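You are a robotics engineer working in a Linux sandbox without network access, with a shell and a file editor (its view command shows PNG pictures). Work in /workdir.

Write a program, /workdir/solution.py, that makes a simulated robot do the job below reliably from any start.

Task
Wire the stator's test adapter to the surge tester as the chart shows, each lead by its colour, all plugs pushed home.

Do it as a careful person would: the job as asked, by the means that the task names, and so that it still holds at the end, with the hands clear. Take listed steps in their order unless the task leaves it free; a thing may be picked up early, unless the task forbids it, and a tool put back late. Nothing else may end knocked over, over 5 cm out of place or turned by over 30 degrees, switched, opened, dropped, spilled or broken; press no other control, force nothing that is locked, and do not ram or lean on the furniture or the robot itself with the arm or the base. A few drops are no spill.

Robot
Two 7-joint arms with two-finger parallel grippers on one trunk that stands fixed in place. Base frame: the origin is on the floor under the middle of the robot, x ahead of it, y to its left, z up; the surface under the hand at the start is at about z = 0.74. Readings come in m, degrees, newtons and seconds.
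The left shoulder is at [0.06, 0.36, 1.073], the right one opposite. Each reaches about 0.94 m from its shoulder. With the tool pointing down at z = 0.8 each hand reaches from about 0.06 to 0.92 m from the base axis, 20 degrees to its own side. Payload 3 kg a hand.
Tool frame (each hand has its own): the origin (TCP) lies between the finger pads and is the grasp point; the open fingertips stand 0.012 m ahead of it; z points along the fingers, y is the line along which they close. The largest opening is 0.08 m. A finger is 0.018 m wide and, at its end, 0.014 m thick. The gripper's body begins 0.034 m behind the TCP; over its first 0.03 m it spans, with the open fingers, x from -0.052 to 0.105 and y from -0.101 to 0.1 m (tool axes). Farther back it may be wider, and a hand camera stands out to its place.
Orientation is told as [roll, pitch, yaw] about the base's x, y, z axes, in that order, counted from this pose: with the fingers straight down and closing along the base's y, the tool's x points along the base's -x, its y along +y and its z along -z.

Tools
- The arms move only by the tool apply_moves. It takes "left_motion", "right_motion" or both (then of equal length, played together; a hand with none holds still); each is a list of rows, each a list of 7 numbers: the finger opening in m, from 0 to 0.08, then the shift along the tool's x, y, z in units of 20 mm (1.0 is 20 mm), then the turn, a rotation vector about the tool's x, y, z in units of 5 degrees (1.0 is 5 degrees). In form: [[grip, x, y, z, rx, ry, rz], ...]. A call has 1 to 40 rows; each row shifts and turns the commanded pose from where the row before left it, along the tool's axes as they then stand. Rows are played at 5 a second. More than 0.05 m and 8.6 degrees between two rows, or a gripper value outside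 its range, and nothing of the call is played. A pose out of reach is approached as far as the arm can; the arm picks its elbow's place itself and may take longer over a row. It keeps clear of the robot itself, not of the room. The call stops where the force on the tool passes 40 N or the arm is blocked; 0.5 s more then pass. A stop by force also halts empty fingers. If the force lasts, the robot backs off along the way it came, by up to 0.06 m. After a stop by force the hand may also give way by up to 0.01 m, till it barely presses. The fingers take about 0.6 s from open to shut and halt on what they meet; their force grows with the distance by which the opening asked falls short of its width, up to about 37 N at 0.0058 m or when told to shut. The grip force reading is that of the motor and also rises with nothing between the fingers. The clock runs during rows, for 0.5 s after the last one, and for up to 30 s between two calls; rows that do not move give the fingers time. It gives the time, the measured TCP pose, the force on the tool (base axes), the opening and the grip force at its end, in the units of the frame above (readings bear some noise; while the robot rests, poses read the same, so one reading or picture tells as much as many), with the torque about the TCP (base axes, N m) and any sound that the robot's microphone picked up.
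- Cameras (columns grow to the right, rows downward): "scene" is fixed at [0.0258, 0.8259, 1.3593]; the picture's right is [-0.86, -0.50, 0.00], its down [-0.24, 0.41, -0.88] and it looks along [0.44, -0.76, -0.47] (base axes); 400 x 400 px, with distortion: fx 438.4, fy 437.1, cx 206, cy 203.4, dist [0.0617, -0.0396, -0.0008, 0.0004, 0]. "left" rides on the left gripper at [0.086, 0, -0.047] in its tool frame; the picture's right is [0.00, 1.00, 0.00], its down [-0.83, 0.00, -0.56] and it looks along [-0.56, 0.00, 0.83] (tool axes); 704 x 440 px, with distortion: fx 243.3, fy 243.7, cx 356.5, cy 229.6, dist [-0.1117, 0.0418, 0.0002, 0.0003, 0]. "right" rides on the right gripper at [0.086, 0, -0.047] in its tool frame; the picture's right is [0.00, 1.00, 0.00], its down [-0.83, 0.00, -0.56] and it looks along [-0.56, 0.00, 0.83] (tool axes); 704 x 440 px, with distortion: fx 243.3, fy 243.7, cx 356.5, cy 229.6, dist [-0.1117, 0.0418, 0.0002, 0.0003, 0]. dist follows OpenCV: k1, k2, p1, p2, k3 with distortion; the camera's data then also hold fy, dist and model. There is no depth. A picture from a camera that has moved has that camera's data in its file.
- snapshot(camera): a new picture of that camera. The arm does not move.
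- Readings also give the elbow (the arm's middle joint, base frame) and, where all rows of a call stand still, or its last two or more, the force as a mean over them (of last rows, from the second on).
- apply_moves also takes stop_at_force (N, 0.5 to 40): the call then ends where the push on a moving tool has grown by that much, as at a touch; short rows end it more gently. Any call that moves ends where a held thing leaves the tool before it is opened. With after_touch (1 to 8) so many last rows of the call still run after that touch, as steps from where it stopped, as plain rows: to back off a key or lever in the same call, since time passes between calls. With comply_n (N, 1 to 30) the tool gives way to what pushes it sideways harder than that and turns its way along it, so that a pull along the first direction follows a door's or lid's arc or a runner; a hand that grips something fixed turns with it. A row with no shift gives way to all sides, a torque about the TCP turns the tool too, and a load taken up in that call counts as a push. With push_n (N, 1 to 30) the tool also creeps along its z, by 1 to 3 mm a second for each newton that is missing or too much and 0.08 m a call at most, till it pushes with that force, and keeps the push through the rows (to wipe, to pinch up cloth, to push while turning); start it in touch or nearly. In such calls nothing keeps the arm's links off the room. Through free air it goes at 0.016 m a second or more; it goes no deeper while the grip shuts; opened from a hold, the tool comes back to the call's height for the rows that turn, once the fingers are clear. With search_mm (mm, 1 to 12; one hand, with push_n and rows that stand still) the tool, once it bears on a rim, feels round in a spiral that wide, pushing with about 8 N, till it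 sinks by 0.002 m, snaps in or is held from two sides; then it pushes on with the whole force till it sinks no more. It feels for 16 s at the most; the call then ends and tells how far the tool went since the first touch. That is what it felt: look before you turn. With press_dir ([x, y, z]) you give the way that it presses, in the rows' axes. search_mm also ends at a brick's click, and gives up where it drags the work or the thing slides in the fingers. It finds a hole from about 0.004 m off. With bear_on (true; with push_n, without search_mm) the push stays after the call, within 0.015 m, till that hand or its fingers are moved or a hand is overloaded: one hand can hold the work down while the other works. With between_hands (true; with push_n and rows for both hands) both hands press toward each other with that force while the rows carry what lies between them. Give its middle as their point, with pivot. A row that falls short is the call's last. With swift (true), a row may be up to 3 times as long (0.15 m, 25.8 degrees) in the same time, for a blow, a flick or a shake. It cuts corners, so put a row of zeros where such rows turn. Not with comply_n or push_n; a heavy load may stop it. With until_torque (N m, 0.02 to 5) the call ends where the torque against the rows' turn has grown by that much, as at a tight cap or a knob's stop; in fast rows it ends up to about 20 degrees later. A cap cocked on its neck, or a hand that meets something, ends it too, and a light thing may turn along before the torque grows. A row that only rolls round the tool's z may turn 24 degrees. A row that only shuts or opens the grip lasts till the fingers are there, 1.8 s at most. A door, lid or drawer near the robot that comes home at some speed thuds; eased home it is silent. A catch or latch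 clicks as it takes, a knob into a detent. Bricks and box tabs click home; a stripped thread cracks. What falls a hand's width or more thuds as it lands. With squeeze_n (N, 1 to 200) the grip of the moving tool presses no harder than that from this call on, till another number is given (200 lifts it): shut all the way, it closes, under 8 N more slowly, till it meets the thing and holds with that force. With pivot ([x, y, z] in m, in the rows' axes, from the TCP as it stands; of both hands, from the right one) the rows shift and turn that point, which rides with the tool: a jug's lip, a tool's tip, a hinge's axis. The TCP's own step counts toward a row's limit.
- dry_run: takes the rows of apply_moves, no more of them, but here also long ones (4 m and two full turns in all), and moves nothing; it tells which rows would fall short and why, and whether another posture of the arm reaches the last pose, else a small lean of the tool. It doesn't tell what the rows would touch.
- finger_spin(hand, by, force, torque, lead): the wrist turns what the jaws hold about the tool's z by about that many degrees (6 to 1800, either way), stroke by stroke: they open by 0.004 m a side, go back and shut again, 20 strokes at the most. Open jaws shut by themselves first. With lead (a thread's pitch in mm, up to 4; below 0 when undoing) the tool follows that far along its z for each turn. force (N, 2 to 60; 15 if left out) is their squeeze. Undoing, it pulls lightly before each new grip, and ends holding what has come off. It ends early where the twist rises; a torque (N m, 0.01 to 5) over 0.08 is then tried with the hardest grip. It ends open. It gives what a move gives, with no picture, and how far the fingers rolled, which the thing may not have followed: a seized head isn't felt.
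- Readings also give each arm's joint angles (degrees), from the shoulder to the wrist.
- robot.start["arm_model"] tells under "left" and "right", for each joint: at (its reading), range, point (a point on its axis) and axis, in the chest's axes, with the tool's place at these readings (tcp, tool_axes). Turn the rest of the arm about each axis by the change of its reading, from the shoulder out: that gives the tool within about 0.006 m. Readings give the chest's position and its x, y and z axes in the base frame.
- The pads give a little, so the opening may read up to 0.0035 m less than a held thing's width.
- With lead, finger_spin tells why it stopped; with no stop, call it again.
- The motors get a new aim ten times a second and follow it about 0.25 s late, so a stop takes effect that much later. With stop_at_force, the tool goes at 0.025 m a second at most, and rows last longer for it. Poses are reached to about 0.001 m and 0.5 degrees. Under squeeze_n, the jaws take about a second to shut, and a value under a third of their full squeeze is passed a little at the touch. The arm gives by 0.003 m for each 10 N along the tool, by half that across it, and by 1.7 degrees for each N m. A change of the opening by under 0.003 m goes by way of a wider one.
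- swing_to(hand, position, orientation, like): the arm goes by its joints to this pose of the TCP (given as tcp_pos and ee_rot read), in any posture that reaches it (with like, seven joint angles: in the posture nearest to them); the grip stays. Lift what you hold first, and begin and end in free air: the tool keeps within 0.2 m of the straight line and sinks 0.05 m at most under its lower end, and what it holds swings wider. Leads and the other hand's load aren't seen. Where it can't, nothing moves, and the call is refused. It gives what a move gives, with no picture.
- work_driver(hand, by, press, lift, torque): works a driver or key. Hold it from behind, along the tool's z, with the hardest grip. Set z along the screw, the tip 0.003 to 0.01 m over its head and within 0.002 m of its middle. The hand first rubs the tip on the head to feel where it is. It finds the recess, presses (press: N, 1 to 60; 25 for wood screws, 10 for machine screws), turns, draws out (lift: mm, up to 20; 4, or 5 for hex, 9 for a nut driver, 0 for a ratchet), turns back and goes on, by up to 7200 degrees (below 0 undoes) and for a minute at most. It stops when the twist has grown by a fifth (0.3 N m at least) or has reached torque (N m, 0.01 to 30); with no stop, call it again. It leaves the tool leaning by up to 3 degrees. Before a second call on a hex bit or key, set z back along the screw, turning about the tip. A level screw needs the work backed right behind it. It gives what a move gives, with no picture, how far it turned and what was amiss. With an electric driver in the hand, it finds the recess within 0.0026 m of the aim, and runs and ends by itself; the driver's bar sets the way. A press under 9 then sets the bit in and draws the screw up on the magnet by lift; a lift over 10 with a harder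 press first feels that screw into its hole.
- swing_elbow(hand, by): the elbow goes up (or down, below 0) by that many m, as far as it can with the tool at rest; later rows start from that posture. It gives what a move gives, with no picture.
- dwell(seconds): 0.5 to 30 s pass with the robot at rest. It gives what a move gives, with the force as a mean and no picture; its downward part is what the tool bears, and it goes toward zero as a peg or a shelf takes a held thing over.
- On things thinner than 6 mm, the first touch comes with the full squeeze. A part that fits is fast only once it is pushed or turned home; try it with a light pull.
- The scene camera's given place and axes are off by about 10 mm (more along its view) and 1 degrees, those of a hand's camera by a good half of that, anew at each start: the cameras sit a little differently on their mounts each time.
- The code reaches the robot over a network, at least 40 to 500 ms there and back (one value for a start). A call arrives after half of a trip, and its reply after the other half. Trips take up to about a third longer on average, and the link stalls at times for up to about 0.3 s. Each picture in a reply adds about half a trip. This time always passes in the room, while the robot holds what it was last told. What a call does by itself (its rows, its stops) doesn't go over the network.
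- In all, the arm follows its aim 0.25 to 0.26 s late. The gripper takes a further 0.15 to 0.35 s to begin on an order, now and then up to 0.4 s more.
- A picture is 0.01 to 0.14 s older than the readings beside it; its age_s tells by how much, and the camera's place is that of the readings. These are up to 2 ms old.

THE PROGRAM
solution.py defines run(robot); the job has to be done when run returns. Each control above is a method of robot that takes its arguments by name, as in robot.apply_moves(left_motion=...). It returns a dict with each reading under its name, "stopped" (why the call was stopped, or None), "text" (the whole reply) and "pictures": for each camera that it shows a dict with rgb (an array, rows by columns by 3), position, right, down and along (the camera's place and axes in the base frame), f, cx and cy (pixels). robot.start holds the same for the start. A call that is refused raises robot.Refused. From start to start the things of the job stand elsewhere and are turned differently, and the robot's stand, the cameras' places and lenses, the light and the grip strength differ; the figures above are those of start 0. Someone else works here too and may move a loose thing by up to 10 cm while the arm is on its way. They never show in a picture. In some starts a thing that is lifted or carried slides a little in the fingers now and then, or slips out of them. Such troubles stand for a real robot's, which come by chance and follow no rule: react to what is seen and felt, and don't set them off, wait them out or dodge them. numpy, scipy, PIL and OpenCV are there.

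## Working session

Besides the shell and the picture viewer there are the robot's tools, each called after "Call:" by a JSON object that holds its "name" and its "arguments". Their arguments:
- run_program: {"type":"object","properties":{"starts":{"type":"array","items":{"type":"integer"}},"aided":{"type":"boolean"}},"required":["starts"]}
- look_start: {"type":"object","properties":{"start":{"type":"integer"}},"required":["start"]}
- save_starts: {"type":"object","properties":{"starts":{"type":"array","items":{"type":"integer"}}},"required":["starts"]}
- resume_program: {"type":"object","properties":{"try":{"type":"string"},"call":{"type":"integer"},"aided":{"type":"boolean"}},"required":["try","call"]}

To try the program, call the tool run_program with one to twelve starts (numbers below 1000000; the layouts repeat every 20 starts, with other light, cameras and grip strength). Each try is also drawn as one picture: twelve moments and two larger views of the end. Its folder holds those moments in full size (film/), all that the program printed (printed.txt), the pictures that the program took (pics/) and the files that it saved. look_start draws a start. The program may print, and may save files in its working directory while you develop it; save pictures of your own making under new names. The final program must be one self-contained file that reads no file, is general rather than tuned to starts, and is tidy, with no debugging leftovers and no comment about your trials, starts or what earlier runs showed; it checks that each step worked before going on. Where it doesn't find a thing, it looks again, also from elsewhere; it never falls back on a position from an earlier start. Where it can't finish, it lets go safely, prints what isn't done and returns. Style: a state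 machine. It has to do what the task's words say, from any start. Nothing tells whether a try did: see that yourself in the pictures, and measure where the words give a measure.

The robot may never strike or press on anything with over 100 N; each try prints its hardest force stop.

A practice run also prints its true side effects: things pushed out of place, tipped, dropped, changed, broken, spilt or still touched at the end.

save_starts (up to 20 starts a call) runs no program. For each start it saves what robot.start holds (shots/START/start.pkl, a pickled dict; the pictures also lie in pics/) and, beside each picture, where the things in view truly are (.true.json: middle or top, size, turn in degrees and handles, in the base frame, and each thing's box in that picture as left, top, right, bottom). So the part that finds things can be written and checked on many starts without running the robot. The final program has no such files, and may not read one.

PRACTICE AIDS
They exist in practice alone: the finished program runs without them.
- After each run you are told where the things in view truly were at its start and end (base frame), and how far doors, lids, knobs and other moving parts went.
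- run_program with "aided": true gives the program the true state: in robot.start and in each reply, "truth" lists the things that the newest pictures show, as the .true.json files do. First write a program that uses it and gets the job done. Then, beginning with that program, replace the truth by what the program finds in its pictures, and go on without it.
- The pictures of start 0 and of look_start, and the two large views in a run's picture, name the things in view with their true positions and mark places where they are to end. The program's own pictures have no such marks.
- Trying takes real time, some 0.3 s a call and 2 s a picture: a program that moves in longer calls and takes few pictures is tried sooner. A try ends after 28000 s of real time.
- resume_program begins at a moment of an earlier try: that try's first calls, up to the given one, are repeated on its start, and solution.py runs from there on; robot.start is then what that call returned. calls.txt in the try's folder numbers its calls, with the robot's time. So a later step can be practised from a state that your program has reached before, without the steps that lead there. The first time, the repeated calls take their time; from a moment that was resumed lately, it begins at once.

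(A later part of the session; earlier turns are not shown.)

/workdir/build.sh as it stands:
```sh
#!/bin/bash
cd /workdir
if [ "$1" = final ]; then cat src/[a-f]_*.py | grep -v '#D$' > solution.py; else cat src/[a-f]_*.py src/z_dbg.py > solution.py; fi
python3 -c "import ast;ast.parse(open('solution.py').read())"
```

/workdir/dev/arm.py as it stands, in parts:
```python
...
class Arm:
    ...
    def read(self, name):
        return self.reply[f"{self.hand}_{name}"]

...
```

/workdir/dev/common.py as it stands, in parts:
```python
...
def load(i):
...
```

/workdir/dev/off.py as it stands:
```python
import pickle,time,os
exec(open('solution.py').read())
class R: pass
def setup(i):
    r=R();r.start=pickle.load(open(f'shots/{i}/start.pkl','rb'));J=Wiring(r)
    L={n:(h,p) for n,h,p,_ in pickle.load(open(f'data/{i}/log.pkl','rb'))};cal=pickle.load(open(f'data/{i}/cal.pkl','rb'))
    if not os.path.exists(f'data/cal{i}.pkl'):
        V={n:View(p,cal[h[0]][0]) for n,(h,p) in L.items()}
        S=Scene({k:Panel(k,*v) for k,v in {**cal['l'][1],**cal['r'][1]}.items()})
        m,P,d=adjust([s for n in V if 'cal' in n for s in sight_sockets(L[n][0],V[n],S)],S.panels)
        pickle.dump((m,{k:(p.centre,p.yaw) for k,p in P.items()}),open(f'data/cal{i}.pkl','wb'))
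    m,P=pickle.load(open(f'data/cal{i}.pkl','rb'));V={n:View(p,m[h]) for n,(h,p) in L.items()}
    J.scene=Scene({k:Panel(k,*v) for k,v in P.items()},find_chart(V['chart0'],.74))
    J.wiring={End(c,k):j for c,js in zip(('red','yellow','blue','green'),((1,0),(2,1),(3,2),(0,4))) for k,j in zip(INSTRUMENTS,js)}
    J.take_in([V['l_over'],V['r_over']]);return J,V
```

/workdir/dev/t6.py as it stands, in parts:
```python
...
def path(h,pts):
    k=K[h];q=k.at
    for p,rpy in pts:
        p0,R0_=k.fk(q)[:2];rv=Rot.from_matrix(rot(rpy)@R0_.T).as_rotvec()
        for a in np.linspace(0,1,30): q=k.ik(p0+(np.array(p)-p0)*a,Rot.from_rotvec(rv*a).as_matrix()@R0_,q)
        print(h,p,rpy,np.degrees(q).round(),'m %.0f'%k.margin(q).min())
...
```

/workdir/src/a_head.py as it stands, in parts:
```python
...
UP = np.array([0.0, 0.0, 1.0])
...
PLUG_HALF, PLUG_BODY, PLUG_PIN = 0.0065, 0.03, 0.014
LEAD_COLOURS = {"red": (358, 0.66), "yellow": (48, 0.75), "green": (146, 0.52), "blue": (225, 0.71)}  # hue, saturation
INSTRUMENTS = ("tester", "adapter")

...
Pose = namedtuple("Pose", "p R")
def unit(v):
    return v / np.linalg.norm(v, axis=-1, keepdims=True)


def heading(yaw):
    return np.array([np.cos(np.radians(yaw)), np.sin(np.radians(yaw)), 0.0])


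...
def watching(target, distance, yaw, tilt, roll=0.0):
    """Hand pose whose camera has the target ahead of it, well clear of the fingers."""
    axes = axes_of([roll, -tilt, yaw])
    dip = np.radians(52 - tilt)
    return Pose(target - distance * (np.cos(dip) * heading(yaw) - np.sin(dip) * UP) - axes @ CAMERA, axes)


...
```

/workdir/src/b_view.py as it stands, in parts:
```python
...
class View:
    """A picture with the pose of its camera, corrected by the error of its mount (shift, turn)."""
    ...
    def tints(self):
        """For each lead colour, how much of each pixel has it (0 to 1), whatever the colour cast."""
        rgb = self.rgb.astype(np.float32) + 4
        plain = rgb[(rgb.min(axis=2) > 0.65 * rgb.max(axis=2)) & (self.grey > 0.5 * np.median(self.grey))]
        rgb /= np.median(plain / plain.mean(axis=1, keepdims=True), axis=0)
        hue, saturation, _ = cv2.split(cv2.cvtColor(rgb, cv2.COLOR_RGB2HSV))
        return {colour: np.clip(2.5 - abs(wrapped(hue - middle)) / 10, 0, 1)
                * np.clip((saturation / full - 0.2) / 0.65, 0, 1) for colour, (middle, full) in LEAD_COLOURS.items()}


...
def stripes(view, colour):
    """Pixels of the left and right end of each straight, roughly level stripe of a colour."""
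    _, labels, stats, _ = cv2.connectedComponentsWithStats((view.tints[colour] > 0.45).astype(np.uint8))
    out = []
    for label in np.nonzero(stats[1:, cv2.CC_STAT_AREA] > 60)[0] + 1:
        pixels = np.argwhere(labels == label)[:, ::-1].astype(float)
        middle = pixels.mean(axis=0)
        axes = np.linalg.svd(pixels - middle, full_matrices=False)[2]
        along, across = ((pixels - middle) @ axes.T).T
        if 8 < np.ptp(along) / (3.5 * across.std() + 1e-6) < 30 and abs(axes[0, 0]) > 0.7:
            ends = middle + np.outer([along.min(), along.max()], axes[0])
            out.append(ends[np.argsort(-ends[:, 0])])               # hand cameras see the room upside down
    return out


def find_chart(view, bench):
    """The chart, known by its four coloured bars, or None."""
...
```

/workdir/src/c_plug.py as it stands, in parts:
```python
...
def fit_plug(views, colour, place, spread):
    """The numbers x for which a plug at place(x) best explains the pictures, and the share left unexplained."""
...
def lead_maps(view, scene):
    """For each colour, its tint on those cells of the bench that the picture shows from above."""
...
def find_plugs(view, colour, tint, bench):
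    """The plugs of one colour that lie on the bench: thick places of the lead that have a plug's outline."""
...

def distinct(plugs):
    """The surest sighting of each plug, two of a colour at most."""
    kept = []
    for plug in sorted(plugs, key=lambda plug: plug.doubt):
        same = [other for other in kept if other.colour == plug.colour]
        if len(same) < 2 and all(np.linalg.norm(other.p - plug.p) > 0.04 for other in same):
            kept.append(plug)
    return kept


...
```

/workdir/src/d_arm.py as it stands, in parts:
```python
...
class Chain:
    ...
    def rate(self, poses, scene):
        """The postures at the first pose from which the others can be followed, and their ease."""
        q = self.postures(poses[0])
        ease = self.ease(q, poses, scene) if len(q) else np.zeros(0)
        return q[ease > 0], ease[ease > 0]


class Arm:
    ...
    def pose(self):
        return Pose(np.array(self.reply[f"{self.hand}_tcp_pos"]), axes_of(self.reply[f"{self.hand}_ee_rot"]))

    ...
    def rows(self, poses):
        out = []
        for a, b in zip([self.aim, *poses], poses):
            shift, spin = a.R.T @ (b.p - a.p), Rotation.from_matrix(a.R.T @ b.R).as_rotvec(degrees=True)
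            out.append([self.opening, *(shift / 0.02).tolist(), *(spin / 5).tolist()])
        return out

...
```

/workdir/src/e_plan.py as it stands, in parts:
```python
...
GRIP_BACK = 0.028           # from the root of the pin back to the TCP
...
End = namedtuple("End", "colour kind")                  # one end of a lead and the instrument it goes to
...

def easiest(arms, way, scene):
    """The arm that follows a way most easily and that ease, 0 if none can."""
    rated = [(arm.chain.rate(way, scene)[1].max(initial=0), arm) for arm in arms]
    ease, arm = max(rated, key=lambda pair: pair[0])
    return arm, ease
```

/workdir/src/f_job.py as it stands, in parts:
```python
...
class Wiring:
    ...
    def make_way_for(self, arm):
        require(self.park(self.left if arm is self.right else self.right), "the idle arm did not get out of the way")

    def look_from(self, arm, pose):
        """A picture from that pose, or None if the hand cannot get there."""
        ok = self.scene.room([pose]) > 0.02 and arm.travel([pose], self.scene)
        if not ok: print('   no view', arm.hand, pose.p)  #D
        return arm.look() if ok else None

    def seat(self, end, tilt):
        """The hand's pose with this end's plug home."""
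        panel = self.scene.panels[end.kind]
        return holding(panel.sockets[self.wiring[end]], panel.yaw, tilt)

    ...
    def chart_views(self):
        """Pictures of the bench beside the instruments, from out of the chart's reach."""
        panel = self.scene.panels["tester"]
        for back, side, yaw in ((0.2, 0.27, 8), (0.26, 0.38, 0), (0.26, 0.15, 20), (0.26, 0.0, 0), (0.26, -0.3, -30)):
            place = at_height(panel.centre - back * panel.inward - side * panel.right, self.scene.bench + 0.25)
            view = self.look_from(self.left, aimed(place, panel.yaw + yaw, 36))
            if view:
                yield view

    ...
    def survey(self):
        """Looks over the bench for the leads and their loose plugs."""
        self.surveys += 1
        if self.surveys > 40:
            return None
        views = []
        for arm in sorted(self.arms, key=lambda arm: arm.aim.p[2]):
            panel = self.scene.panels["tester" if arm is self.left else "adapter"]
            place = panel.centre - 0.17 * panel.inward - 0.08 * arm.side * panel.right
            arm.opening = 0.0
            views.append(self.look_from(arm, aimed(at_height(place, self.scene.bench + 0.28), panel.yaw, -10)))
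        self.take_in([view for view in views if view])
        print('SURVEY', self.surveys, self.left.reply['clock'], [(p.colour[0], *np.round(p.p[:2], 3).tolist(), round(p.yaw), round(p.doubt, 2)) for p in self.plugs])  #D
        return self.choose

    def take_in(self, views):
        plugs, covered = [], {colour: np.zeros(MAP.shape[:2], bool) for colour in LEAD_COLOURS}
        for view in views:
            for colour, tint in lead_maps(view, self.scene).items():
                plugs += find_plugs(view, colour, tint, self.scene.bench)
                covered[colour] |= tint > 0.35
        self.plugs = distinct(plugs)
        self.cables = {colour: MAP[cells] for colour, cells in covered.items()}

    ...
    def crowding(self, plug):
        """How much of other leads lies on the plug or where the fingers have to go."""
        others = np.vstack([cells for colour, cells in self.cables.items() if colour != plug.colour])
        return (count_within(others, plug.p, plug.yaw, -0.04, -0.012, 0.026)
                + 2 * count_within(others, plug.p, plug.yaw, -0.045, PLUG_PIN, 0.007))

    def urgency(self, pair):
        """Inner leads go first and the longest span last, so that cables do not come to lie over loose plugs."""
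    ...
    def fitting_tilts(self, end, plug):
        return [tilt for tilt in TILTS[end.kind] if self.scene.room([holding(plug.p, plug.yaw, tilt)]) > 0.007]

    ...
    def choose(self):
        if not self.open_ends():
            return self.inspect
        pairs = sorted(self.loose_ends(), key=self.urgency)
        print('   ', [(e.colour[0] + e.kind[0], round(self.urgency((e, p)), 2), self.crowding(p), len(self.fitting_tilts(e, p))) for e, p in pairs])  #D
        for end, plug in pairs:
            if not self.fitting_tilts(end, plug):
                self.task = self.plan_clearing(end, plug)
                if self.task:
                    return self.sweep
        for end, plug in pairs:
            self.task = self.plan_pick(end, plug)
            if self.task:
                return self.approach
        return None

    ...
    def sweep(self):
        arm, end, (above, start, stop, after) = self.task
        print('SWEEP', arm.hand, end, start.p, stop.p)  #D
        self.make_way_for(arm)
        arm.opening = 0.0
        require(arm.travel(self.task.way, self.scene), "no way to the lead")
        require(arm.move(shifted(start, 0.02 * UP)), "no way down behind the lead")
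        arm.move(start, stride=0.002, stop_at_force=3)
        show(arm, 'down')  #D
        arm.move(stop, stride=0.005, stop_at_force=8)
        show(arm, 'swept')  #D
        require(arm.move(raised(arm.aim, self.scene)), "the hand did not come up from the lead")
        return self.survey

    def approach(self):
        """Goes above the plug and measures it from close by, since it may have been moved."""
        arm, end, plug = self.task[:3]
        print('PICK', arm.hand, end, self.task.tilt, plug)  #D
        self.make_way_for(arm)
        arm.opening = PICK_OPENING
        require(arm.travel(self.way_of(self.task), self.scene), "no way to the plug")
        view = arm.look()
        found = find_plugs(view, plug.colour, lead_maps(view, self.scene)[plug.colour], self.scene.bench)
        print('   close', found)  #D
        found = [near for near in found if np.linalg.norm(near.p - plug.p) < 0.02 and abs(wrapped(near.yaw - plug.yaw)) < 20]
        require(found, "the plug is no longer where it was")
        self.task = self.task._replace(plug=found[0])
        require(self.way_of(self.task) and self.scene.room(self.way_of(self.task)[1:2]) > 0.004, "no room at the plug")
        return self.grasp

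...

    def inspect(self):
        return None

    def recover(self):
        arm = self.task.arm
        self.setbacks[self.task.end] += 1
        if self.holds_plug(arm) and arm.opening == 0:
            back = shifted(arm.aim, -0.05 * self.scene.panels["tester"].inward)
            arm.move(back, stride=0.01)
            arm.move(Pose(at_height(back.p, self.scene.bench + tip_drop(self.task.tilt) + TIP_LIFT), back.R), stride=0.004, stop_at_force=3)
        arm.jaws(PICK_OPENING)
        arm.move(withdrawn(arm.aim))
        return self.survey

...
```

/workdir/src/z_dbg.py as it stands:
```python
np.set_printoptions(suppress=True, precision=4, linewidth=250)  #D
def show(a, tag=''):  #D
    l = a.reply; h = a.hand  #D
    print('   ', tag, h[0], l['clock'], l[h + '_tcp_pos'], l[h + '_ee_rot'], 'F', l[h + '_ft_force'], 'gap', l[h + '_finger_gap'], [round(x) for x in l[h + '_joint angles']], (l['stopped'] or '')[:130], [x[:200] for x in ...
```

View /workdir/v.png

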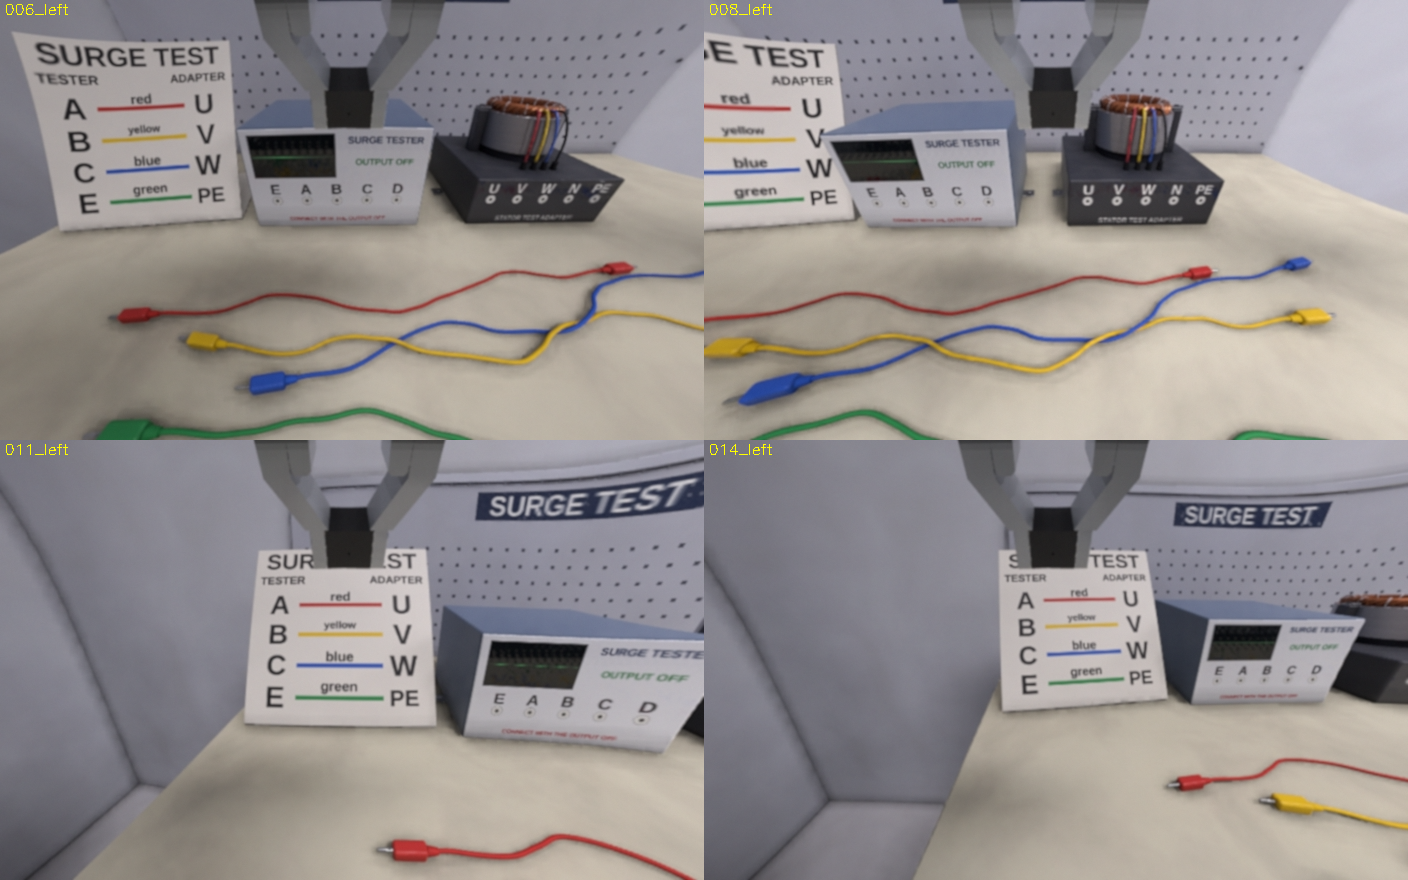

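```bash
cd /workdir && cat >> dev/off.py <<'E'
import json,glob
def pic(path,mount=np.zeros(6)):
    j=json.load(open(path[:-4]+'.json'));j['rgb']=cv2.imread(path)[...,::-1];return View(j,np.array(mount))
np.set_printoptions(suppress=True,precision=4,linewidth=200)
E
cat runs/009_start27/pics/011_left.json | tr -d ' \n' | cut -c1-600; echo
cat > dev/t22.py <<'E'
exec(open('dev/off.py').read())
for n in(6,11,14):
    v=pic(f'runs/009_start27/pics/{n:03d}_left.png')
    print({c:[e.round().tolist() for e in stripes(v,c)] for c in LEAD_COLOURS})
    if n==14:print({c:v.tints[c][210:300,340:350].mean(1).max() for c in LEAD_COLOURS})
E
python3 dev/t22.py
```

```text
{"position":[0.3335,0.2674,0.9769],"right":[-0.1546,0.988,0.0002],"down":[0.3306,0.0515,0.9423],"along":[0.9311,0.1457,-0.3345],"f":243.3,"cx":356.5,"cy":229.6,"fy":243.7,"dist":[-0.1117,0.0418,0.0002,0.0003,0],"model":"radial","age_s":0.036}

{'red': [[[586.0, 120.0], [71.0, 168.0]], [[605.0, 330.0], [520.0, 334.0]]], 'yellow': [[[517.0, 96.0], [128.0, 90.0]], [[111.0, 129.0], [-1.0, 114.0]], [[600.0, 298.0], [518.0, 303.0]]], 'green': [[[607.0, 8.0], [234.0, 18.0]], [[592.0, 237.0], [513.0, 243.0]]], 'blue': [[[454.0, 51.0], [308.0, 87.0]], [[303.0, 112.0], [156.0, 109.0]], [[596.0, 267.0], [515.0, 273.0]]]}
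{'red': [[[312.0, 31.0], [8.0, 22.0]], [[403.0, 275.0], [323.0, 275.0]]], 'yellow': [[[405.0, 245.0], [322.0, 245.0]]], 'green': [], 'blue': [[[405.0, 214.0], [322.0, 214.0]]]}
{'red': [[[230.0, 98.0], [1.0, 115.0]], [[363.0, 280.0], [294.0, 280.0]]], 'yellow': [[[137.0, 80.0], [-1.0, 52.0]], [[361.0, 253.0], [291.0, 255.0]]], 'green': [], 'blue': []}
{'red': np.float32(0.72378916), 'yellow': np.float32(0.7368823), 'green': np.float32(0.0), 'blue': np.float32(0.5656861)}
```

```bash
cd /workdir && cat > dev/t22.py <<'E'
exec(open('dev/off.py').read())
for n in(11,14):
    v=pic(f'runs/009_start27/pics/{n:03d}_left.png')
    a=slice(176,204);print(v.tints['green'][a,345].round(2));r=np.argmax(v.tints['green'][a,345])+176;print(v.rgb[r-3:r+4,345].tolist())
E
python3 dev/t22.py; sed -i 's/(view.tints\[colour\] > 0.45)/(view.tints[colour] > 0.15)/; s/if 8 < np.ptp(along) \/ (3.5 \* across.std() + 1e-6) < 30/if 7 < np.ptp(along) \/ (3.5 * across.std() + 1e-6) < 45/' src/b_view.py; ./build.sh; cat > dev/t22.py <<'E'
exec(open('dev/off.py').read())
for n in(6,11,14,18,20):
    t=time.time();c=find_chart(pic(f'runs/009_start27/pics/{n:03d}_left.png'),.74);print(c and (c.rows[0],c.colours),time.time()-t)
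print([[bool(find_chart(pic(f'data/{i}/pics/'+f),.74)) for f in sorted(os.listdir(f'data/{i}/pics')) if f.endswith('left.png')][2:4] for i in range(20)])
E
python3 dev/t22.py
```

```text
[0.   0.   0.   0.   0.28 0.97 0.7  0.   0.   0.   0.   0.   0.   0.   0.   0.   0.   0.   0.   0.   0.   0.   0.   0.   0.   0.   0.   0.  ]
[[178, 186, 173], [137, 163, 139], [91, 135, 100], [67, 120, 81], [82, 129, 95], [124, 156, 130], [167, 180, 165]]
[0.   0.   0.   0.   0.   0.   0.   0.   0.   0.   0.   0.   0.   0.   0.   0.   0.   0.   0.   0.   0.35 0.55 0.02 0.   0.   0.   0.   0.  ]
[[169, 177, 164], [122, 149, 125], [81, 124, 90], [78, 124, 89], [112, 145, 119], [155, 171, 154], [185, 187, 178]]
(array([0.7236, 0.3352, 0.9149]), ['red', 'yellow', 'blue', 'green']) 0.5891180038452148
(array([0.7306, 0.3402, 0.9149]), ['red', 'yellow', 'blue', 'green']) 0.08610773086547852
None 0.10151386260986328
(array([0.7292, 0.3397, 0.9149]), ['red', 'yellow', 'blue', 'green']) 0.12338376045227051
(array([0.7233, 0.3344, 0.9149]), ['red', 'yellow', 'blue', 'green']) 0.3466775417327881
[[True, True], [True, True], [False, False], [True, True], [True, True], [True, True], [True, True], [True, True], [True, True], [True, True], [True, True], [True, False], [True, True], [True, True], [True, True], [True, True], [True, True], [True, True], [True, True], [True, True]]
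```

```bash
cd /workdir && python3 - <<'E'
s=open('src/a_head.py').read()
a=s.index('LEAD_COLOURS =');b=s.index('INSTRUMENTS =')
s=s[:a]+'''LEAD_COLOURS = {"red": (358, 0.1, 0.58), "yellow": (48, 0.15, 0.64),    # hue, faintest and full saturation
                "green": (146, 0.06, 0.44), "blue": (225, 0.16, 0.61)}
'''+s[b:];open('src/a_head.py','w').write(s)
s=open('src/b_view.py').read()
s=s.replace('''                * np.clip((saturation / full - 0.2) / 0.65, 0, 1) for colour, (middle, full) in LEAD_COLOURS.items()}''','''                * np.clip((saturation - faint) / (full - faint), 0, 1)
                for colour, (middle, faint, full) in LEAD_COLOURS.items()}''').replace("> 0.15).astype","> 0.2).astype")
open('src/b_view.py','w').write(s)
s=open('src/f_job.py').read()
s=s.replace("((0.2, 0.27, 8), (0.26, 0.38, 0),","((0.15, 0.29, 8), (0.22, 0.38, 0), (0.1, 0.22, 20),")
open('src/f_job.py','w').write(s)
E
./build.sh; python3 dev/t22.py | cut -c1-200; cat > dev/t23.py <<'E'
exec(open('dev/off.py').read())
D={}
for i in range(20):
    J,V=setup(i)
    for p in J.plugs:D.setdefault(p.colour,[]).append(p.doubt)
    if len(J.plugs)!=8:print(i,len(J.plugs))
print({c:np.percentile(d,[50,90,100]) for c,d in D.items()})
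E
python3 dev/t23.py
```

```text
(array([0.7235, 0.3351, 0.9149]), ['red', 'yellow', 'blue', 'green']) 0.626420259475708
(array([0.7307, 0.3405, 0.9149]), ['red', 'yellow', 'blue', 'green']) 0.09804248809814453
None 0.08371424674987793
(array([0.7298, 0.3393, 0.9149]), ['red', 'yellow', 'blue', 'green']) 0.1055293083190918
(array([0.7234, 0.3345, 0.9149]), ['red', 'yellow', 'blue', 'green']) 0.36882472038269043
[[True, True], [True, True], [False, False], [True, True], [True, True], [True, True], [True, True], [True, True], [True, True], [True, True], [True, True], [True, False], [True, True], [True, True], 
{'red': array([0.0138, 0.0205, 0.0229]), 'green': array([0.0151, 0.021 , 0.0298]), 'yellow': array([0.0155, 0.0241, 0.0341]), 'blue': array([0.0193, 0.0244, 0.0297])}
```

Call:
{"name": "run_program", "arguments": {"starts": [27]}}

```text
start 27: the program ran to its end; ended at 456 s after 207 calls; force stops 0; side effects: none; picture: runs/010_start27/film.png
truly, at the start (base frame, m): red test lead middle [0.499, -0.063, 0.743]; red plug middle [0.467, 0.237, 0.746], turned -147.0 degrees; red plug middle [0.527, -0.364, 0.746], turned -108.0 degrees; yellow test lead middle [0.444, -0.155, 0.744]; yellow plug middle [0.441, 0.146, 0.746], turned -1.0 degrees; yellow plug middle [0.462, -0.455, 0.746], turned -157.0 degrees; blue test lead middle [0.471, -0.219, 0.743]; blue plug middle [0.404, 0.072, 0.746], turned -41.0 degrees; blue plug middle [0.538, -0.511, 0.746], turned 16.0 degrees; green test lead middle [0.363, -0.186, 0.742]; green plug middle [0.373, 0.171, 0.746], turned -131.0 degrees; green plug middle [0.348, -0.543, 0.746], turned -158.0 degrees
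truly, at the end (base frame, m): red test lead middle [0.476, -0.081, 0.758]; red plug middle [0.622, 0.06, 0.79], turned -36.0 degrees; red plug middle [0.622, -0.225, 0.79], turned -121.0 degrees; yellow test lead middle [0.482, -0.144, 0.759]; yellow plug middle [0.622, 0.015, 0.79], turned 20.0 degrees; yellow plug middle [0.622, -0.27, 0.79], turned -104.0 degrees; blue test lead middle [0.476, -0.177, 0.761]; blue plug middle [0.622, -0.03, 0.79], turned 73.0 degrees; blue plug middle [0.622, -0.315, 0.79], turned -73.0 degrees; green test lead middle [0.484, -0.149, 0.765]; green plug middle [0.622, 0.105, 0.79], turned -12.0 degrees; green plug middle [0.622, -0.405, 0.79], turned 68.0 degrees
```

```bash
cd /workdir && grep -v '^$' runs/010_start27/printed.txt | grep -v '^CAL\|^WIRING' | cut -c1-250 | head -60; grep '^CAL' runs/010_start27/printed.txt
```

```text
{'adapter': (array([ 0.6347, -0.313 ,  0.7904]), 1.086650364792547), 'tester': (array([0.6348, 0.0155, 0.7891]), 0.9421666966615163)}
SURVEY 1 70.4 [('r', 0.466, 0.25, 96, 0.01), ('y', 0.442, 0.159, 83, 0.01), ('g', 0.374, 0.184, 89, 0.01), ('b', 0.402, 0.085, 100, 0.01), ('g', 0.347, -0.555, -93, 0.02), ('y', 0.463, -0.468, -85, 0.02), ('r', 0.528, -0.376, -83, 0.02), ('b', 0.54, 
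    [('rt', np.float64(0.83), 0, 1), ('yt', np.float64(0.85), 0, 1), ('ya', np.float64(0.86), 0, 3), ('ba', np.float64(0.86), 0, 3), ('ra', np.float64(0.9), 32, 0), ('bt', np.float64(0.91), 24, 1), ('gt', np.float64(1.39), 0, 1), ('ga', np.float64(1.
SWEEP left End(colour='red', kind='adapter') [ 0.529  -0.298   0.7566] [ 0.459  -0.2979  0.7556]
    down l 82.3 [0.5305, -0.2996, 0.7571] [0.1, -30.2, 0.1] F [-0.1, 0.0, 0.0] gap 0.0002 [-91, -86, 123, 59, 42, 42, 52]  
    swept l 86.0 [0.461, -0.2999, 0.756] [-0.3, -15.1, -0.2] F [0.5, 0.4, 1.2] gap 0.0002 [-88, -77, 130, 67, 48, 49, 45]  
SURVEY 2 91.3 [('r', 0.466, 0.25, 96, 0.01), ('y', 0.442, 0.159, 84, 0.01), ('b', 0.402, 0.085, 102, 0.01), ('g', 0.374, 0.184, 89, 0.01), ('g', 0.347, -0.555, -93, 0.02), ('y', 0.464, -0.468, -79, 0.02), ('b', 0.543, -0.519, -58, 0.02), ('r', 0.478,
    [('rt', np.float64(0.85), 0, 1), ('yt', np.float64(0.86), 0, 1), ('ya', np.float64(0.86), 0, 3), ('ba', np.float64(0.87), 0, 3), ('bt', np.float64(0.91), 21, 1), ('ra', np.float64(1.02), 56, 3), ('gt', np.float64(1.39), 0, 1), ('ga', np.float64(1
PICK right End(colour='red', kind='tester') 28 Plug(colour='red', p=array([0.4662, 0.2498, 0.7467]), yaw=np.float64(95.70048226721383), doubt=0.0061866784046159164)
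   close [Plug(colour='red', p=array([0.4651, 0.2502, 0.7467]), yaw=np.float64(96.18432930463973), doubt=0.00989857920695002)]
    shut r 111.7 [0.4673, 0.2218, 0.7552] [0.0, -28.1, 96.4] F [-1.6, 0.8, 0.9] gap 0.0123 [-94, -60, 140, 93, 90, 44, -101]  
    carried r 120.0 [0.5834, 0.0601, 0.7964] [-0.3, -28.2, 0.3] F [0.3, -0.6, 0.2] gap 0.0122 [-81, -72, 120, 105, 76, 29, 4]  
    pushed short 0.1 r 125.9 [0.6065, 0.0606, 0.799] [-0.5, -28.3, -0.1] F [-5.2, -3.1, 3.1] gap 0.0122 [-84, -73, 120, 102, 74, 30, 5] stopped in row 21 (right hand): the force on the tool changed by as much as was asked; the commanded pose now lies
SURVEY 3 141.4 [('y', 0.442, 0.159, 84, 0.01), ('g', 0.374, 0.184, 89, 0.01), ('b', 0.402, 0.085, 101, 0.01), ('g', 0.347, -0.554, -93, 0.02), ('y', 0.464, -0.468, -79, 0.02), ('b', 0.542, -0.519, -58, 0.02), ('r', 0.481, -0.381, -80, 0.03), ('r', 0.
    [('ra', np.float64(0.8), 40, 3), ('yt', np.float64(0.86), 0, 1), ('ya', np.float64(0.86), 0, 3), ('ba', np.float64(0.87), 0, 3), ('bt', np.float64(0.94), 28, 1), ('gt', np.float64(1.39), 0, 1), ('ga', np.float64(1.41), 0, 3)]
PICK left End(colour='red', kind='adapter') 20 Plug(colour='red', p=array([ 0.4806, -0.3814,  0.7467]), yaw=np.float64(-80.04161682821922), doubt=0.029226648404445457)
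   close [Plug(colour='red', p=array([ 0.4803, -0.3822,  0.7467]), yaw=np.float64(-81.26327542662818), doubt=0.022561266373649115)]
    touched l 157.5 [0.4751, -0.3553, 0.7583] [0.0, -20.1, -81.1] F [0.6, 0.1, 1.3] gap 0.023 [-101, -78, 143, 54, 60, 45, -47] stopped in row 13 (left hand): the force on the tool changed by as much as was asked; the commanded pose now lies on the r
    shut l 160.1 [0.4752, -0.3553, 0.7596] [0.0, -20.1, -81.1] F [0.3, -0.1, 0.2] gap 0.0122 [-101, -78, 143, 54, 60, 45, -48]  
    carried l 167.3 [0.5827, -0.2237, 0.8036] [0.0, -20.0, -0.2] F [-0.8, -0.4, 0.5] gap 0.0122 [-92, -79, 119, 71, 58, 49, 30]  
    pushed short 0.4 l 173.2 [0.6075, -0.2254, 0.8028] [0.0, -19.9, -0.1] F [-0.1, 0.2, 0.2] gap 0.0122 [-97, -81, 119, 64, 57, 51, 32] stopped in row 21 (left hand): the force on the tool changed by as much as was asked; the commanded pose now lies 
SURVEY 4 181.1 [('y', 0.442, 0.159, 83, 0.01), ('b', 0.402, 0.086, 99, 0.01), ('g', 0.374, 0.184, 89, 0.01), ('g', 0.347, -0.555, -93, 0.02), ('y', 0.464, -0.468, -79, 0.02), ('b', 0.542, -0.519, -57, 0.02), ('r', 0.667, 0.134, 7, 0.04)]
    [('yt', np.float64(0.86), 0, 1), ('ya', np.float64(0.87), 0, 3), ('ba', np.float64(0.88), 0, 3), ('bt', np.float64(1.0), 39, 1), ('gt', np.float64(1.39), 0, 1), ('ga', np.float64(1.41), 0, 3)]
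PICK right End(colour='yellow', kind='tester') 28 Plug(colour='yellow', p=array([0.4423, 0.159 , 0.7467]), yaw=np.float64(83.20168741144624), doubt=0.009626316739181294)
   close [Plug(colour='yellow', p=array([0.4413, 0.1589, 0.7467]), yaw=np.float64(83.53977048444699), doubt=0.010681714791391166)]
    shut r 203.8 [0.4382, 0.132, 0.7561] [0.0, -28.2, 83.6] F [-0.7, -0.3, -0.1] gap 0.012 [-84, -53, 136, 113, 104, 39, -106]  
    carried r 211.5 [0.5826, 0.0162, 0.7989] [0.0, -27.9, -0.2] F [-0.4, 0.4, -0.3] gap 0.012 [-82, -67, 122, 111, 79, 25, -4]  
    pushed short -1.2 r 217.7 [0.6084, 0.0153, 0.7998] [0.0, -28.1, -0.3] F [-1.0, -0.6, 2.6] gap 0.0119 [-86, -68, 122, 107, 78, 26, -4] stopped in row 23 (right hand): the force on the tool changed by as much as was asked; the commanded pose now li
SURVEY 5 231.6 [('g', 0.374, 0.184, 88, 0.01), ('b', 0.405, 0.087, 81, 0.01), ('g', 0.347, -0.555, -93, 0.02), ('b', 0.541, -0.518, -61, 0.02), ('y', 0.463, -0.465, -78, 0.02), ('r', 0.669, 0.132, 4, 0.06), ('y', 0.668, 0.078, -1, 0.1)]
    [('ya', np.float64(0.66), 0, 3), ('ba', np.float64(0.91), 0, 3), ('bt', np.float64(0.91), 11, 1), ('gt', np.float64(1.39), 0, 1), ('ga', np.float64(1.41), 0, 3)]
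PICK right End(colour='yellow', kind='adapter') 20 Plug(colour='yellow', p=array([ 0.4633, -0.4655,  0.7467]), yaw=np.float64(-78.35244110123898), doubt=0.022553740233042685)
   close [Plug(colour='yellow', p=array([ 0.4639, -0.4656,  0.7467]), yaw=np.float64(-78.88857025453785), doubt=0.011891167317799153)]
    shut r 247.3 [0.4617, -0.4382, 0.7554] [-0.3, -19.9, -78.7] F [0.2, -0.3, 1.4] gap 0.0123 [-104, -62, 122, 145, 87, 30, 24]  
    carried r 254.8 [0.5844, -0.2684, 0.7977] [-0.1, -19.8, 0.0] F [0.1, -0.3, -0.4] gap 0.0123 [-101, -52, 121, 131, 97, 30, -52]  
    pushed short -0.6 r 260.6 [0.6066, -0.2695, 0.7986] [-0.1, -19.7, -0.3] F [-2.9, -1.8, 1.2] gap 0.0121 [-104, -54, 122, 127, 94, 31, -50] stopped in row 20 (right hand): the force on the tool changed by as much as was asked; the commanded pose no
SURVEY 6 272.7 [('g', 0.374, 0.184, 89, 0.01), ('b', 0.405, 0.087, 80, 0.01), ('g', 0.347, -0.555, -93, 0.02), ('b', 0.539, -0.515, -66, 0.02), ('r', 0.668, 0.13, 0, 0.1), ('y', 0.668, 0.078, 0, 0.11), ('y', 0.667, -0.325, 2, 0.12)]
    [('ba', np.float64(0.91), 0, 3), ('bt', np.float64(0.92), 13, 1), ('gt', np.float64(1.39), 0, 1), ('ga', np.float64(1.41), 0, 3)]
PICK right End(colour='blue', kind='adapter') 20 Plug(colour='blue', p=array([ 0.5388, -0.5152,  0.7467]), yaw=np.float64(-65.72411173908489), doubt=0.020588668016512556)
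   close [Plug(colour='blue', p=array([ 0.5398, -0.5154,  0.7467]), yaw=np.float64(-66.25960346789469), doubt=0.012947490276119291)]
    shut r 288.2 [0.5301, -0.4893, 0.7553] [0.1, -20.1, -65.8] F [-0.3, -0.3, 0.5] gap 0.0122 [-118, -65, 122, 134, 91, 30, 2]  
    carried r 295.3 [0.5819, -0.3146, 0.7987] [0.4, -20.3, 0.1] F [-0.1, -0.2, 1.2] gap 0.0122 [-105, -52, 120, 132, 100, 32, -61]  
    pushed short 1.9 r 300.8 [0.6064, -0.3146, 0.799] [0.2, -20.1, -0.3] F [-3.8, -2.2, 0.2] gap 0.0122 [-108, -54, 121, 128, 97, 33, -58] stopped in row 19 (right hand): the force on the tool changed by as much as was asked; the commanded pose now l
SURVEY 7 312.6 [('b', 0.403, 0.085, 82, 0.01), ('g', 0.374, 0.184, 89, 0.01), ('g', 0.347, -0.555, -93, 0.02), ('r', 0.668, 0.129, 0, 0.1), ('y', 0.667, 0.078, 1, 0.1), ('b', 0.669, -0.379, 1, 0.11), ('y', 0.665, -0.326, 1, 0.11)]
    [('bt', np.float64(0.71), 17, 1), ('gt', np.float64(1.39), 0, 1), ('ga', np.float64(1.41), 0, 3)]
PICK right End(colour='blue', kind='tester') 28 Plug(colour='blue', p=array([0.4032, 0.0846, 0.7467]), yaw=np.float64(81.71981712842114), doubt=0.010100445446867104)
   close [Plug(colour='blue', p=array([0.4022, 0.0851, 0.7467]), yaw=np.float64(82.01163425892696), doubt=0.014498418876636202)]
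    touched r 328.1 [0.396, 0.0571, 0.7585] [-0.1, -28.0, 82.5] F [0.3, -0.2, 1.1] gap 0.023 [-70, -54, 124, 130, 115, 47, -112] stopped in row 12 (right hand): the force on the tool changed by as much as was asked; the commanded pose now lies on the
    shut r 330.6 [0.3959, 0.0571, 0.7599] [-0.1, -28.0, 82.5] F [-0.1, -0.5, 1.5] gap 0.0124 [-70, -54, 124, 130, 115, 47, -112]  
    carried r 338.1 [0.5831, -0.0285, 0.804] [0.0, -28.1, 0.0] F [0.3, -0.2, 0.3] gap 0.0124 [-82, -65, 121, 116, 86, 25, -14]  
    pushed short -0.2 r 344.0 [0.6067, -0.0303, 0.8029] [0.1, -28.1, 0.0] F [-0.7, 0.2, 1.1] gap 0.0124 [-85, -67, 121, 113, 85, 26, -14] stopped in row 21 (right hand): the force on the tool changed by as much as was asked; the commanded pose now li
SURVEY 8 356.7 [('g', 0.374, 0.184, 88, 0.01), ('g', 0.347, -0.555, -93, 0.02), ('r', 0.668, 0.129, 1, 0.08), ('y', 0.667, 0.076, 0, 0.1), ('y', 0.666, -0.325, 1, 0.12)]
    [('gt', np.float64(1.39), 0, 1), ('ga', np.float64(1.41), 0, 3)]
PICK right End(colour='green', kind='tester') 28 Plug(colour='green', p=array([0.3741, 0.1843, 0.7467]), yaw=np.float64(88.37430353155963), doubt=0.008973264250254864)
   close [Plug(colour='green', p=array([0.3726, 0.1839, 0.7467]), yaw=np.float64(88.54488366716913), doubt=0.009324646091670968)]
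    shut r 374.3 [0.3716, 0.1553, 0.7549] [0.0, -27.8, 88.2] F [-0.4, 0.1, 3.6] gap 0.0123 [-72, -55, 131, 117, 108, 42, -105]  
    carried r 382.4 [0.5835, 0.105, 0.7962] [0.0, -28.1, -0.4] F [-0.5, -0.2, 0.2] gap 0.0122 [-81, -76, 118, 99, 72, 33, 12]  
    pushed short -0.0 r 388.1 [0.6067, 0.1058, 0.7979] [0.0, -27.7, -0.5] F [-2.0, -0.6, 0.6] gap 0.0122 [-84, -77, 118, 94, 71, 35, 13] stopped in row 20 (right hand): the force on the tool changed by as much as was asked; the commanded pose now lie
SURVEY 9 403.4 [('g', 0.349, -0.497, -92, 0.02), ('b', 0.669, -0.377, 1, 0.09), ('y', 0.666, 0.078, 0, 0.1), ('r', 0.668, 0.13, 1, 0.1), ('y', 0.666, -0.325, 0, 0.12)]
    [('ga', np.float64(1.12), 0, 3)]
PICK right End(colour='green', kind='adapter') 20 Plug(colour='green', p=array([ 0.3491, -0.4974,  0.7467]), yaw=np.float64(-91.65438946554679), doubt=0.016322438775747957)
CAL [('l', 't', 5), ('l', 't', 5), ('l', 't', 5), ('l', 't', 5), ('l', 'a', 5), ('r', 'a', 5), ('r', 'a', 5), ('r', 'a', 5), ('r', 'a', 5), ('r', 't', 5)] {'left': array([ 0.0027,  0.0006, -0.0008, -0.0018, -0.0088,  0.0097]), 'right': array([ 0.0033, -0.0031,  0.011 ,  0.0148,  0.0037,  0.002 ])} {'tester': (array([0.6349, 0.0156, 0.7902]), -0.11266615373046111), 'adapter': (array([ 0.6351, -0.3143,  0.7902]), -0.1346161977566032)} 0.0003170150801541777
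```

View /workdir/runs/010_start27/film.png

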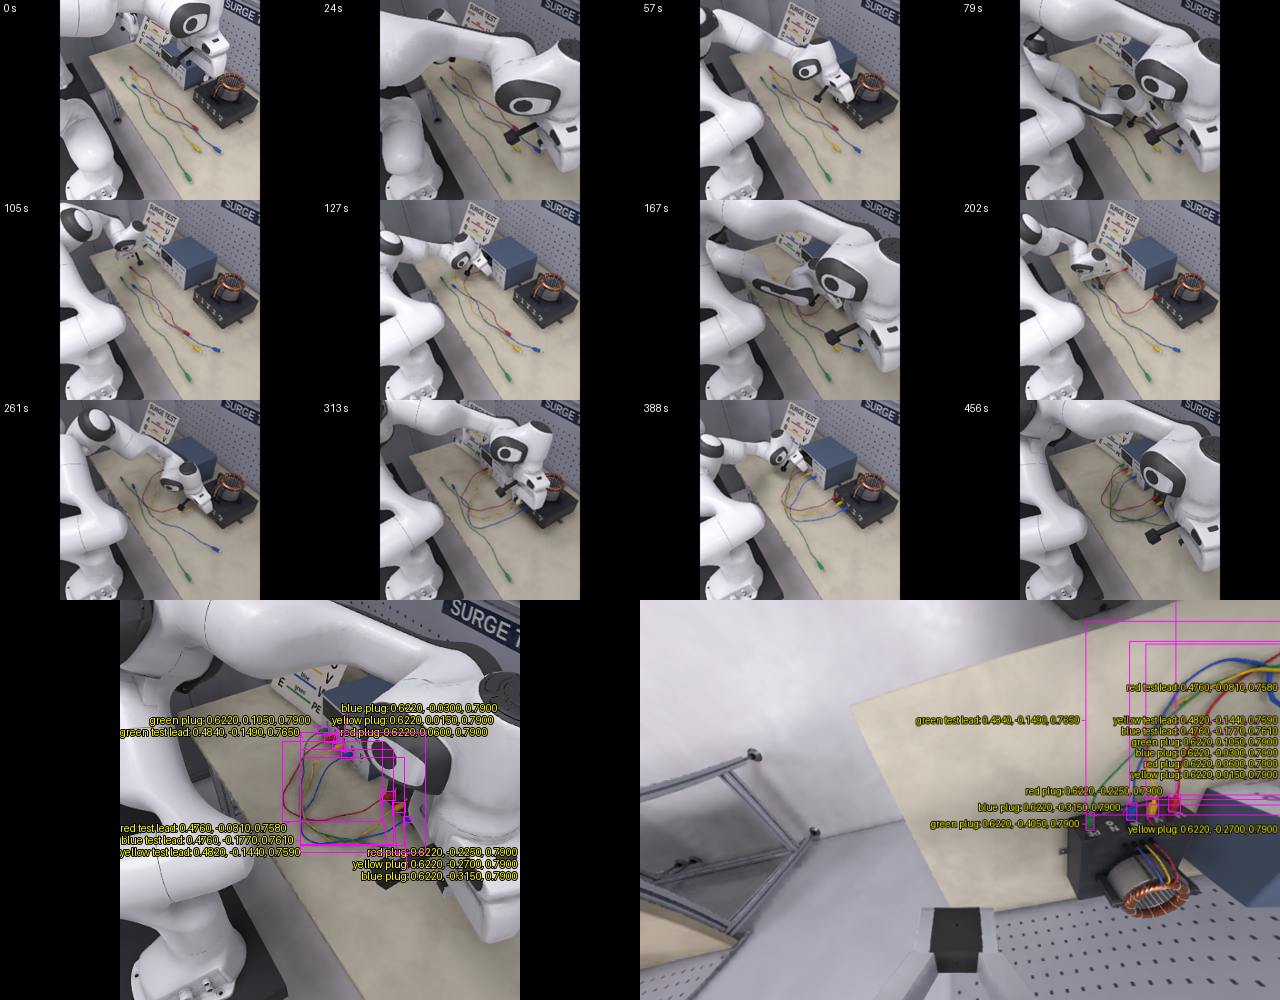

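```bash
cd /workdir && python3 - <<'E'
s=open('src/e_plan.py').read()
a=s.index('def easiest')
s=s[:a]+'''def easiest(arms, way, scene):
    """The arm that best follows a way and its ease, 0 if none can; reaching across counts against an arm."""
    rated = [(arm.chain.rate(way, scene)[1].max(initial=0)
              / (1 + 3 * max(max(-arm.side * pose.p[1] for pose in way) - 0.1, 0)), arm) for arm in arms]
    ease, arm = max(rated, key=lambda pair: pair[0])
    return arm, ease


'''
open('src/e_plan.py','w').write(s)
s=open('src/c_plug.py').read()
s=s.replace('''def distinct(plugs):''','''def standing_out(views, colour, panel, index):
    """How far a plug of this colour stands out of a socket from being home, or None if there is none."""
    fits = []
    for out in (0.0, 0.008):
        def place(x):
            root = panel.sockets[index] - (out + x[0]) * panel.inward + x[1] * panel.right + x[2] * UP
            return Pose(root, Rotation.from_euler("xz", [x[3], panel.yaw], degrees=True).as_matrix())

        x, misfit = fit_plug(views, colour, place, np.array([0.01, 0.0001, 0.0001, 30]))
        fits.append((misfit, out + x[0]))
        print('      fit', colour, panel.kind, round(misfit, 3), out + x[0], x[1:])  #D
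    misfit, out = min(fits)
    return out if misfit < 0.2 and out < PLUG_PIN + 0.002 else None


def distinct(plugs):''')
open('src/c_plug.py','w').write(s)
s=open('src/f_job.py').read()
s=s.replace('''                plugs += find_plugs(view, colour, tint, self.scene.bench)
''','''                plugs += self.loose_plugs(view, colour, tint)
''')
s=s.replace('''    def take_in(self, views):''','''    def loose_plugs(self, view, colour, tint):
        """The plugs on the bench, without those that only seem to lie there while they stick in their sockets."""
        seats = np.array([self.seat(End(colour, kind), 0).p for kind in INSTRUMENTS]) - view.position
        return [plug for plug in find_plugs(view, colour, tint, self.scene.bench)
                if np.linalg.norm(np.cross(seats, unit(plug.p - GRIP_BACK * heading(plug.yaw) - view.position)),
                                  axis=1).min() > 0.02]

    def take_in(self, views):''')
s=s.replace("found = find_plugs(view, plug.colour, lead_maps(view, self.scene)[plug.colour], self.scene.bench)","found = self.loose_plugs(view, plug.colour, lead_maps(view, self.scene)[plug.colour])")
s=s.replace('''    def inspect(self):
        return None
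''','''    def inspect(self):
        """Looks down on both rows of sockets to see which plugs are in and home."""
        for arm, kind in zip(self.arms, INSTRUMENTS):
            panel = self.scene.panels[kind]
            self.make_way_for(arm)
            arm.opening = 0.0
            views = [self.look_from(arm, watching(panel.centre + side * panel.right, 0.23, panel.yaw, tilt))
                     for side, tilt in ((-0.06, -8), (0.06, 4))]
            for end, index in self.wiring.items():
                if end.kind == kind:
                    print('OUT', end, standing_out([view for view in views if view], end.colour, panel, index))  #D
        return None
''')
s=s.replace("[(p.colour[0], *np.round(p.p[:2], 3).tolist(), round(p.yaw), round(p.doubt, 2)) for p in self.plugs]","*[f'{p.colour[0]}({p.p[0]:.3f} {p.p[1]:.3f} {p.yaw:.0f} {p.doubt:.2f})' for p in self.plugs]")
s=s.replace("[(e.colour[0] + e.kind[0], round(self.urgency((e, p)), 2), self.crowding(p), len(self.fitting_tilts(e, p))) for e, p in pairs]","*[f'{e.colour[0]}{e.kind[0]}:{self.urgency((e, p)):.2f}/{self.crowding(p)}/{len(self.fitting_tilts(e, p))}' for e, p in pairs]")
s=s.replace("print('PICK', arm.hand, end, self.task.tilt, plug)","print('PICK', arm.hand, *end, self.task.tilt)")
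s=s.replace("print('   close', found)","print('    close', *[f'{p.colour[0]}({p.p[0]:.3f} {p.p[1]:.3f} {p.yaw:.0f} {p.doubt:.2f})' for p in found])")
s=s.replace("print('SWEEP', arm.hand, end, start.p, stop.p)","print('SWEEP', arm.hand, *end, start.p, stop.p)")
s=s.replace("if self.surveys > 40","if self.surveys > 22")
open('src/f_job.py','w').write(s)
s=open('src/z_dbg.py').read()
s=s.replace("[round(x) for x in l[h + '_joint angles']], (l['stopped'] or '')[:130]","(l['stopped'] or '').replace('the force on the tool changed by as much as was asked', 'FORCE').split('; the commanded')[0][:150]")
open('src/z_dbg.py','w').write(s)
E
./build.sh
```

```text
(no output)
```

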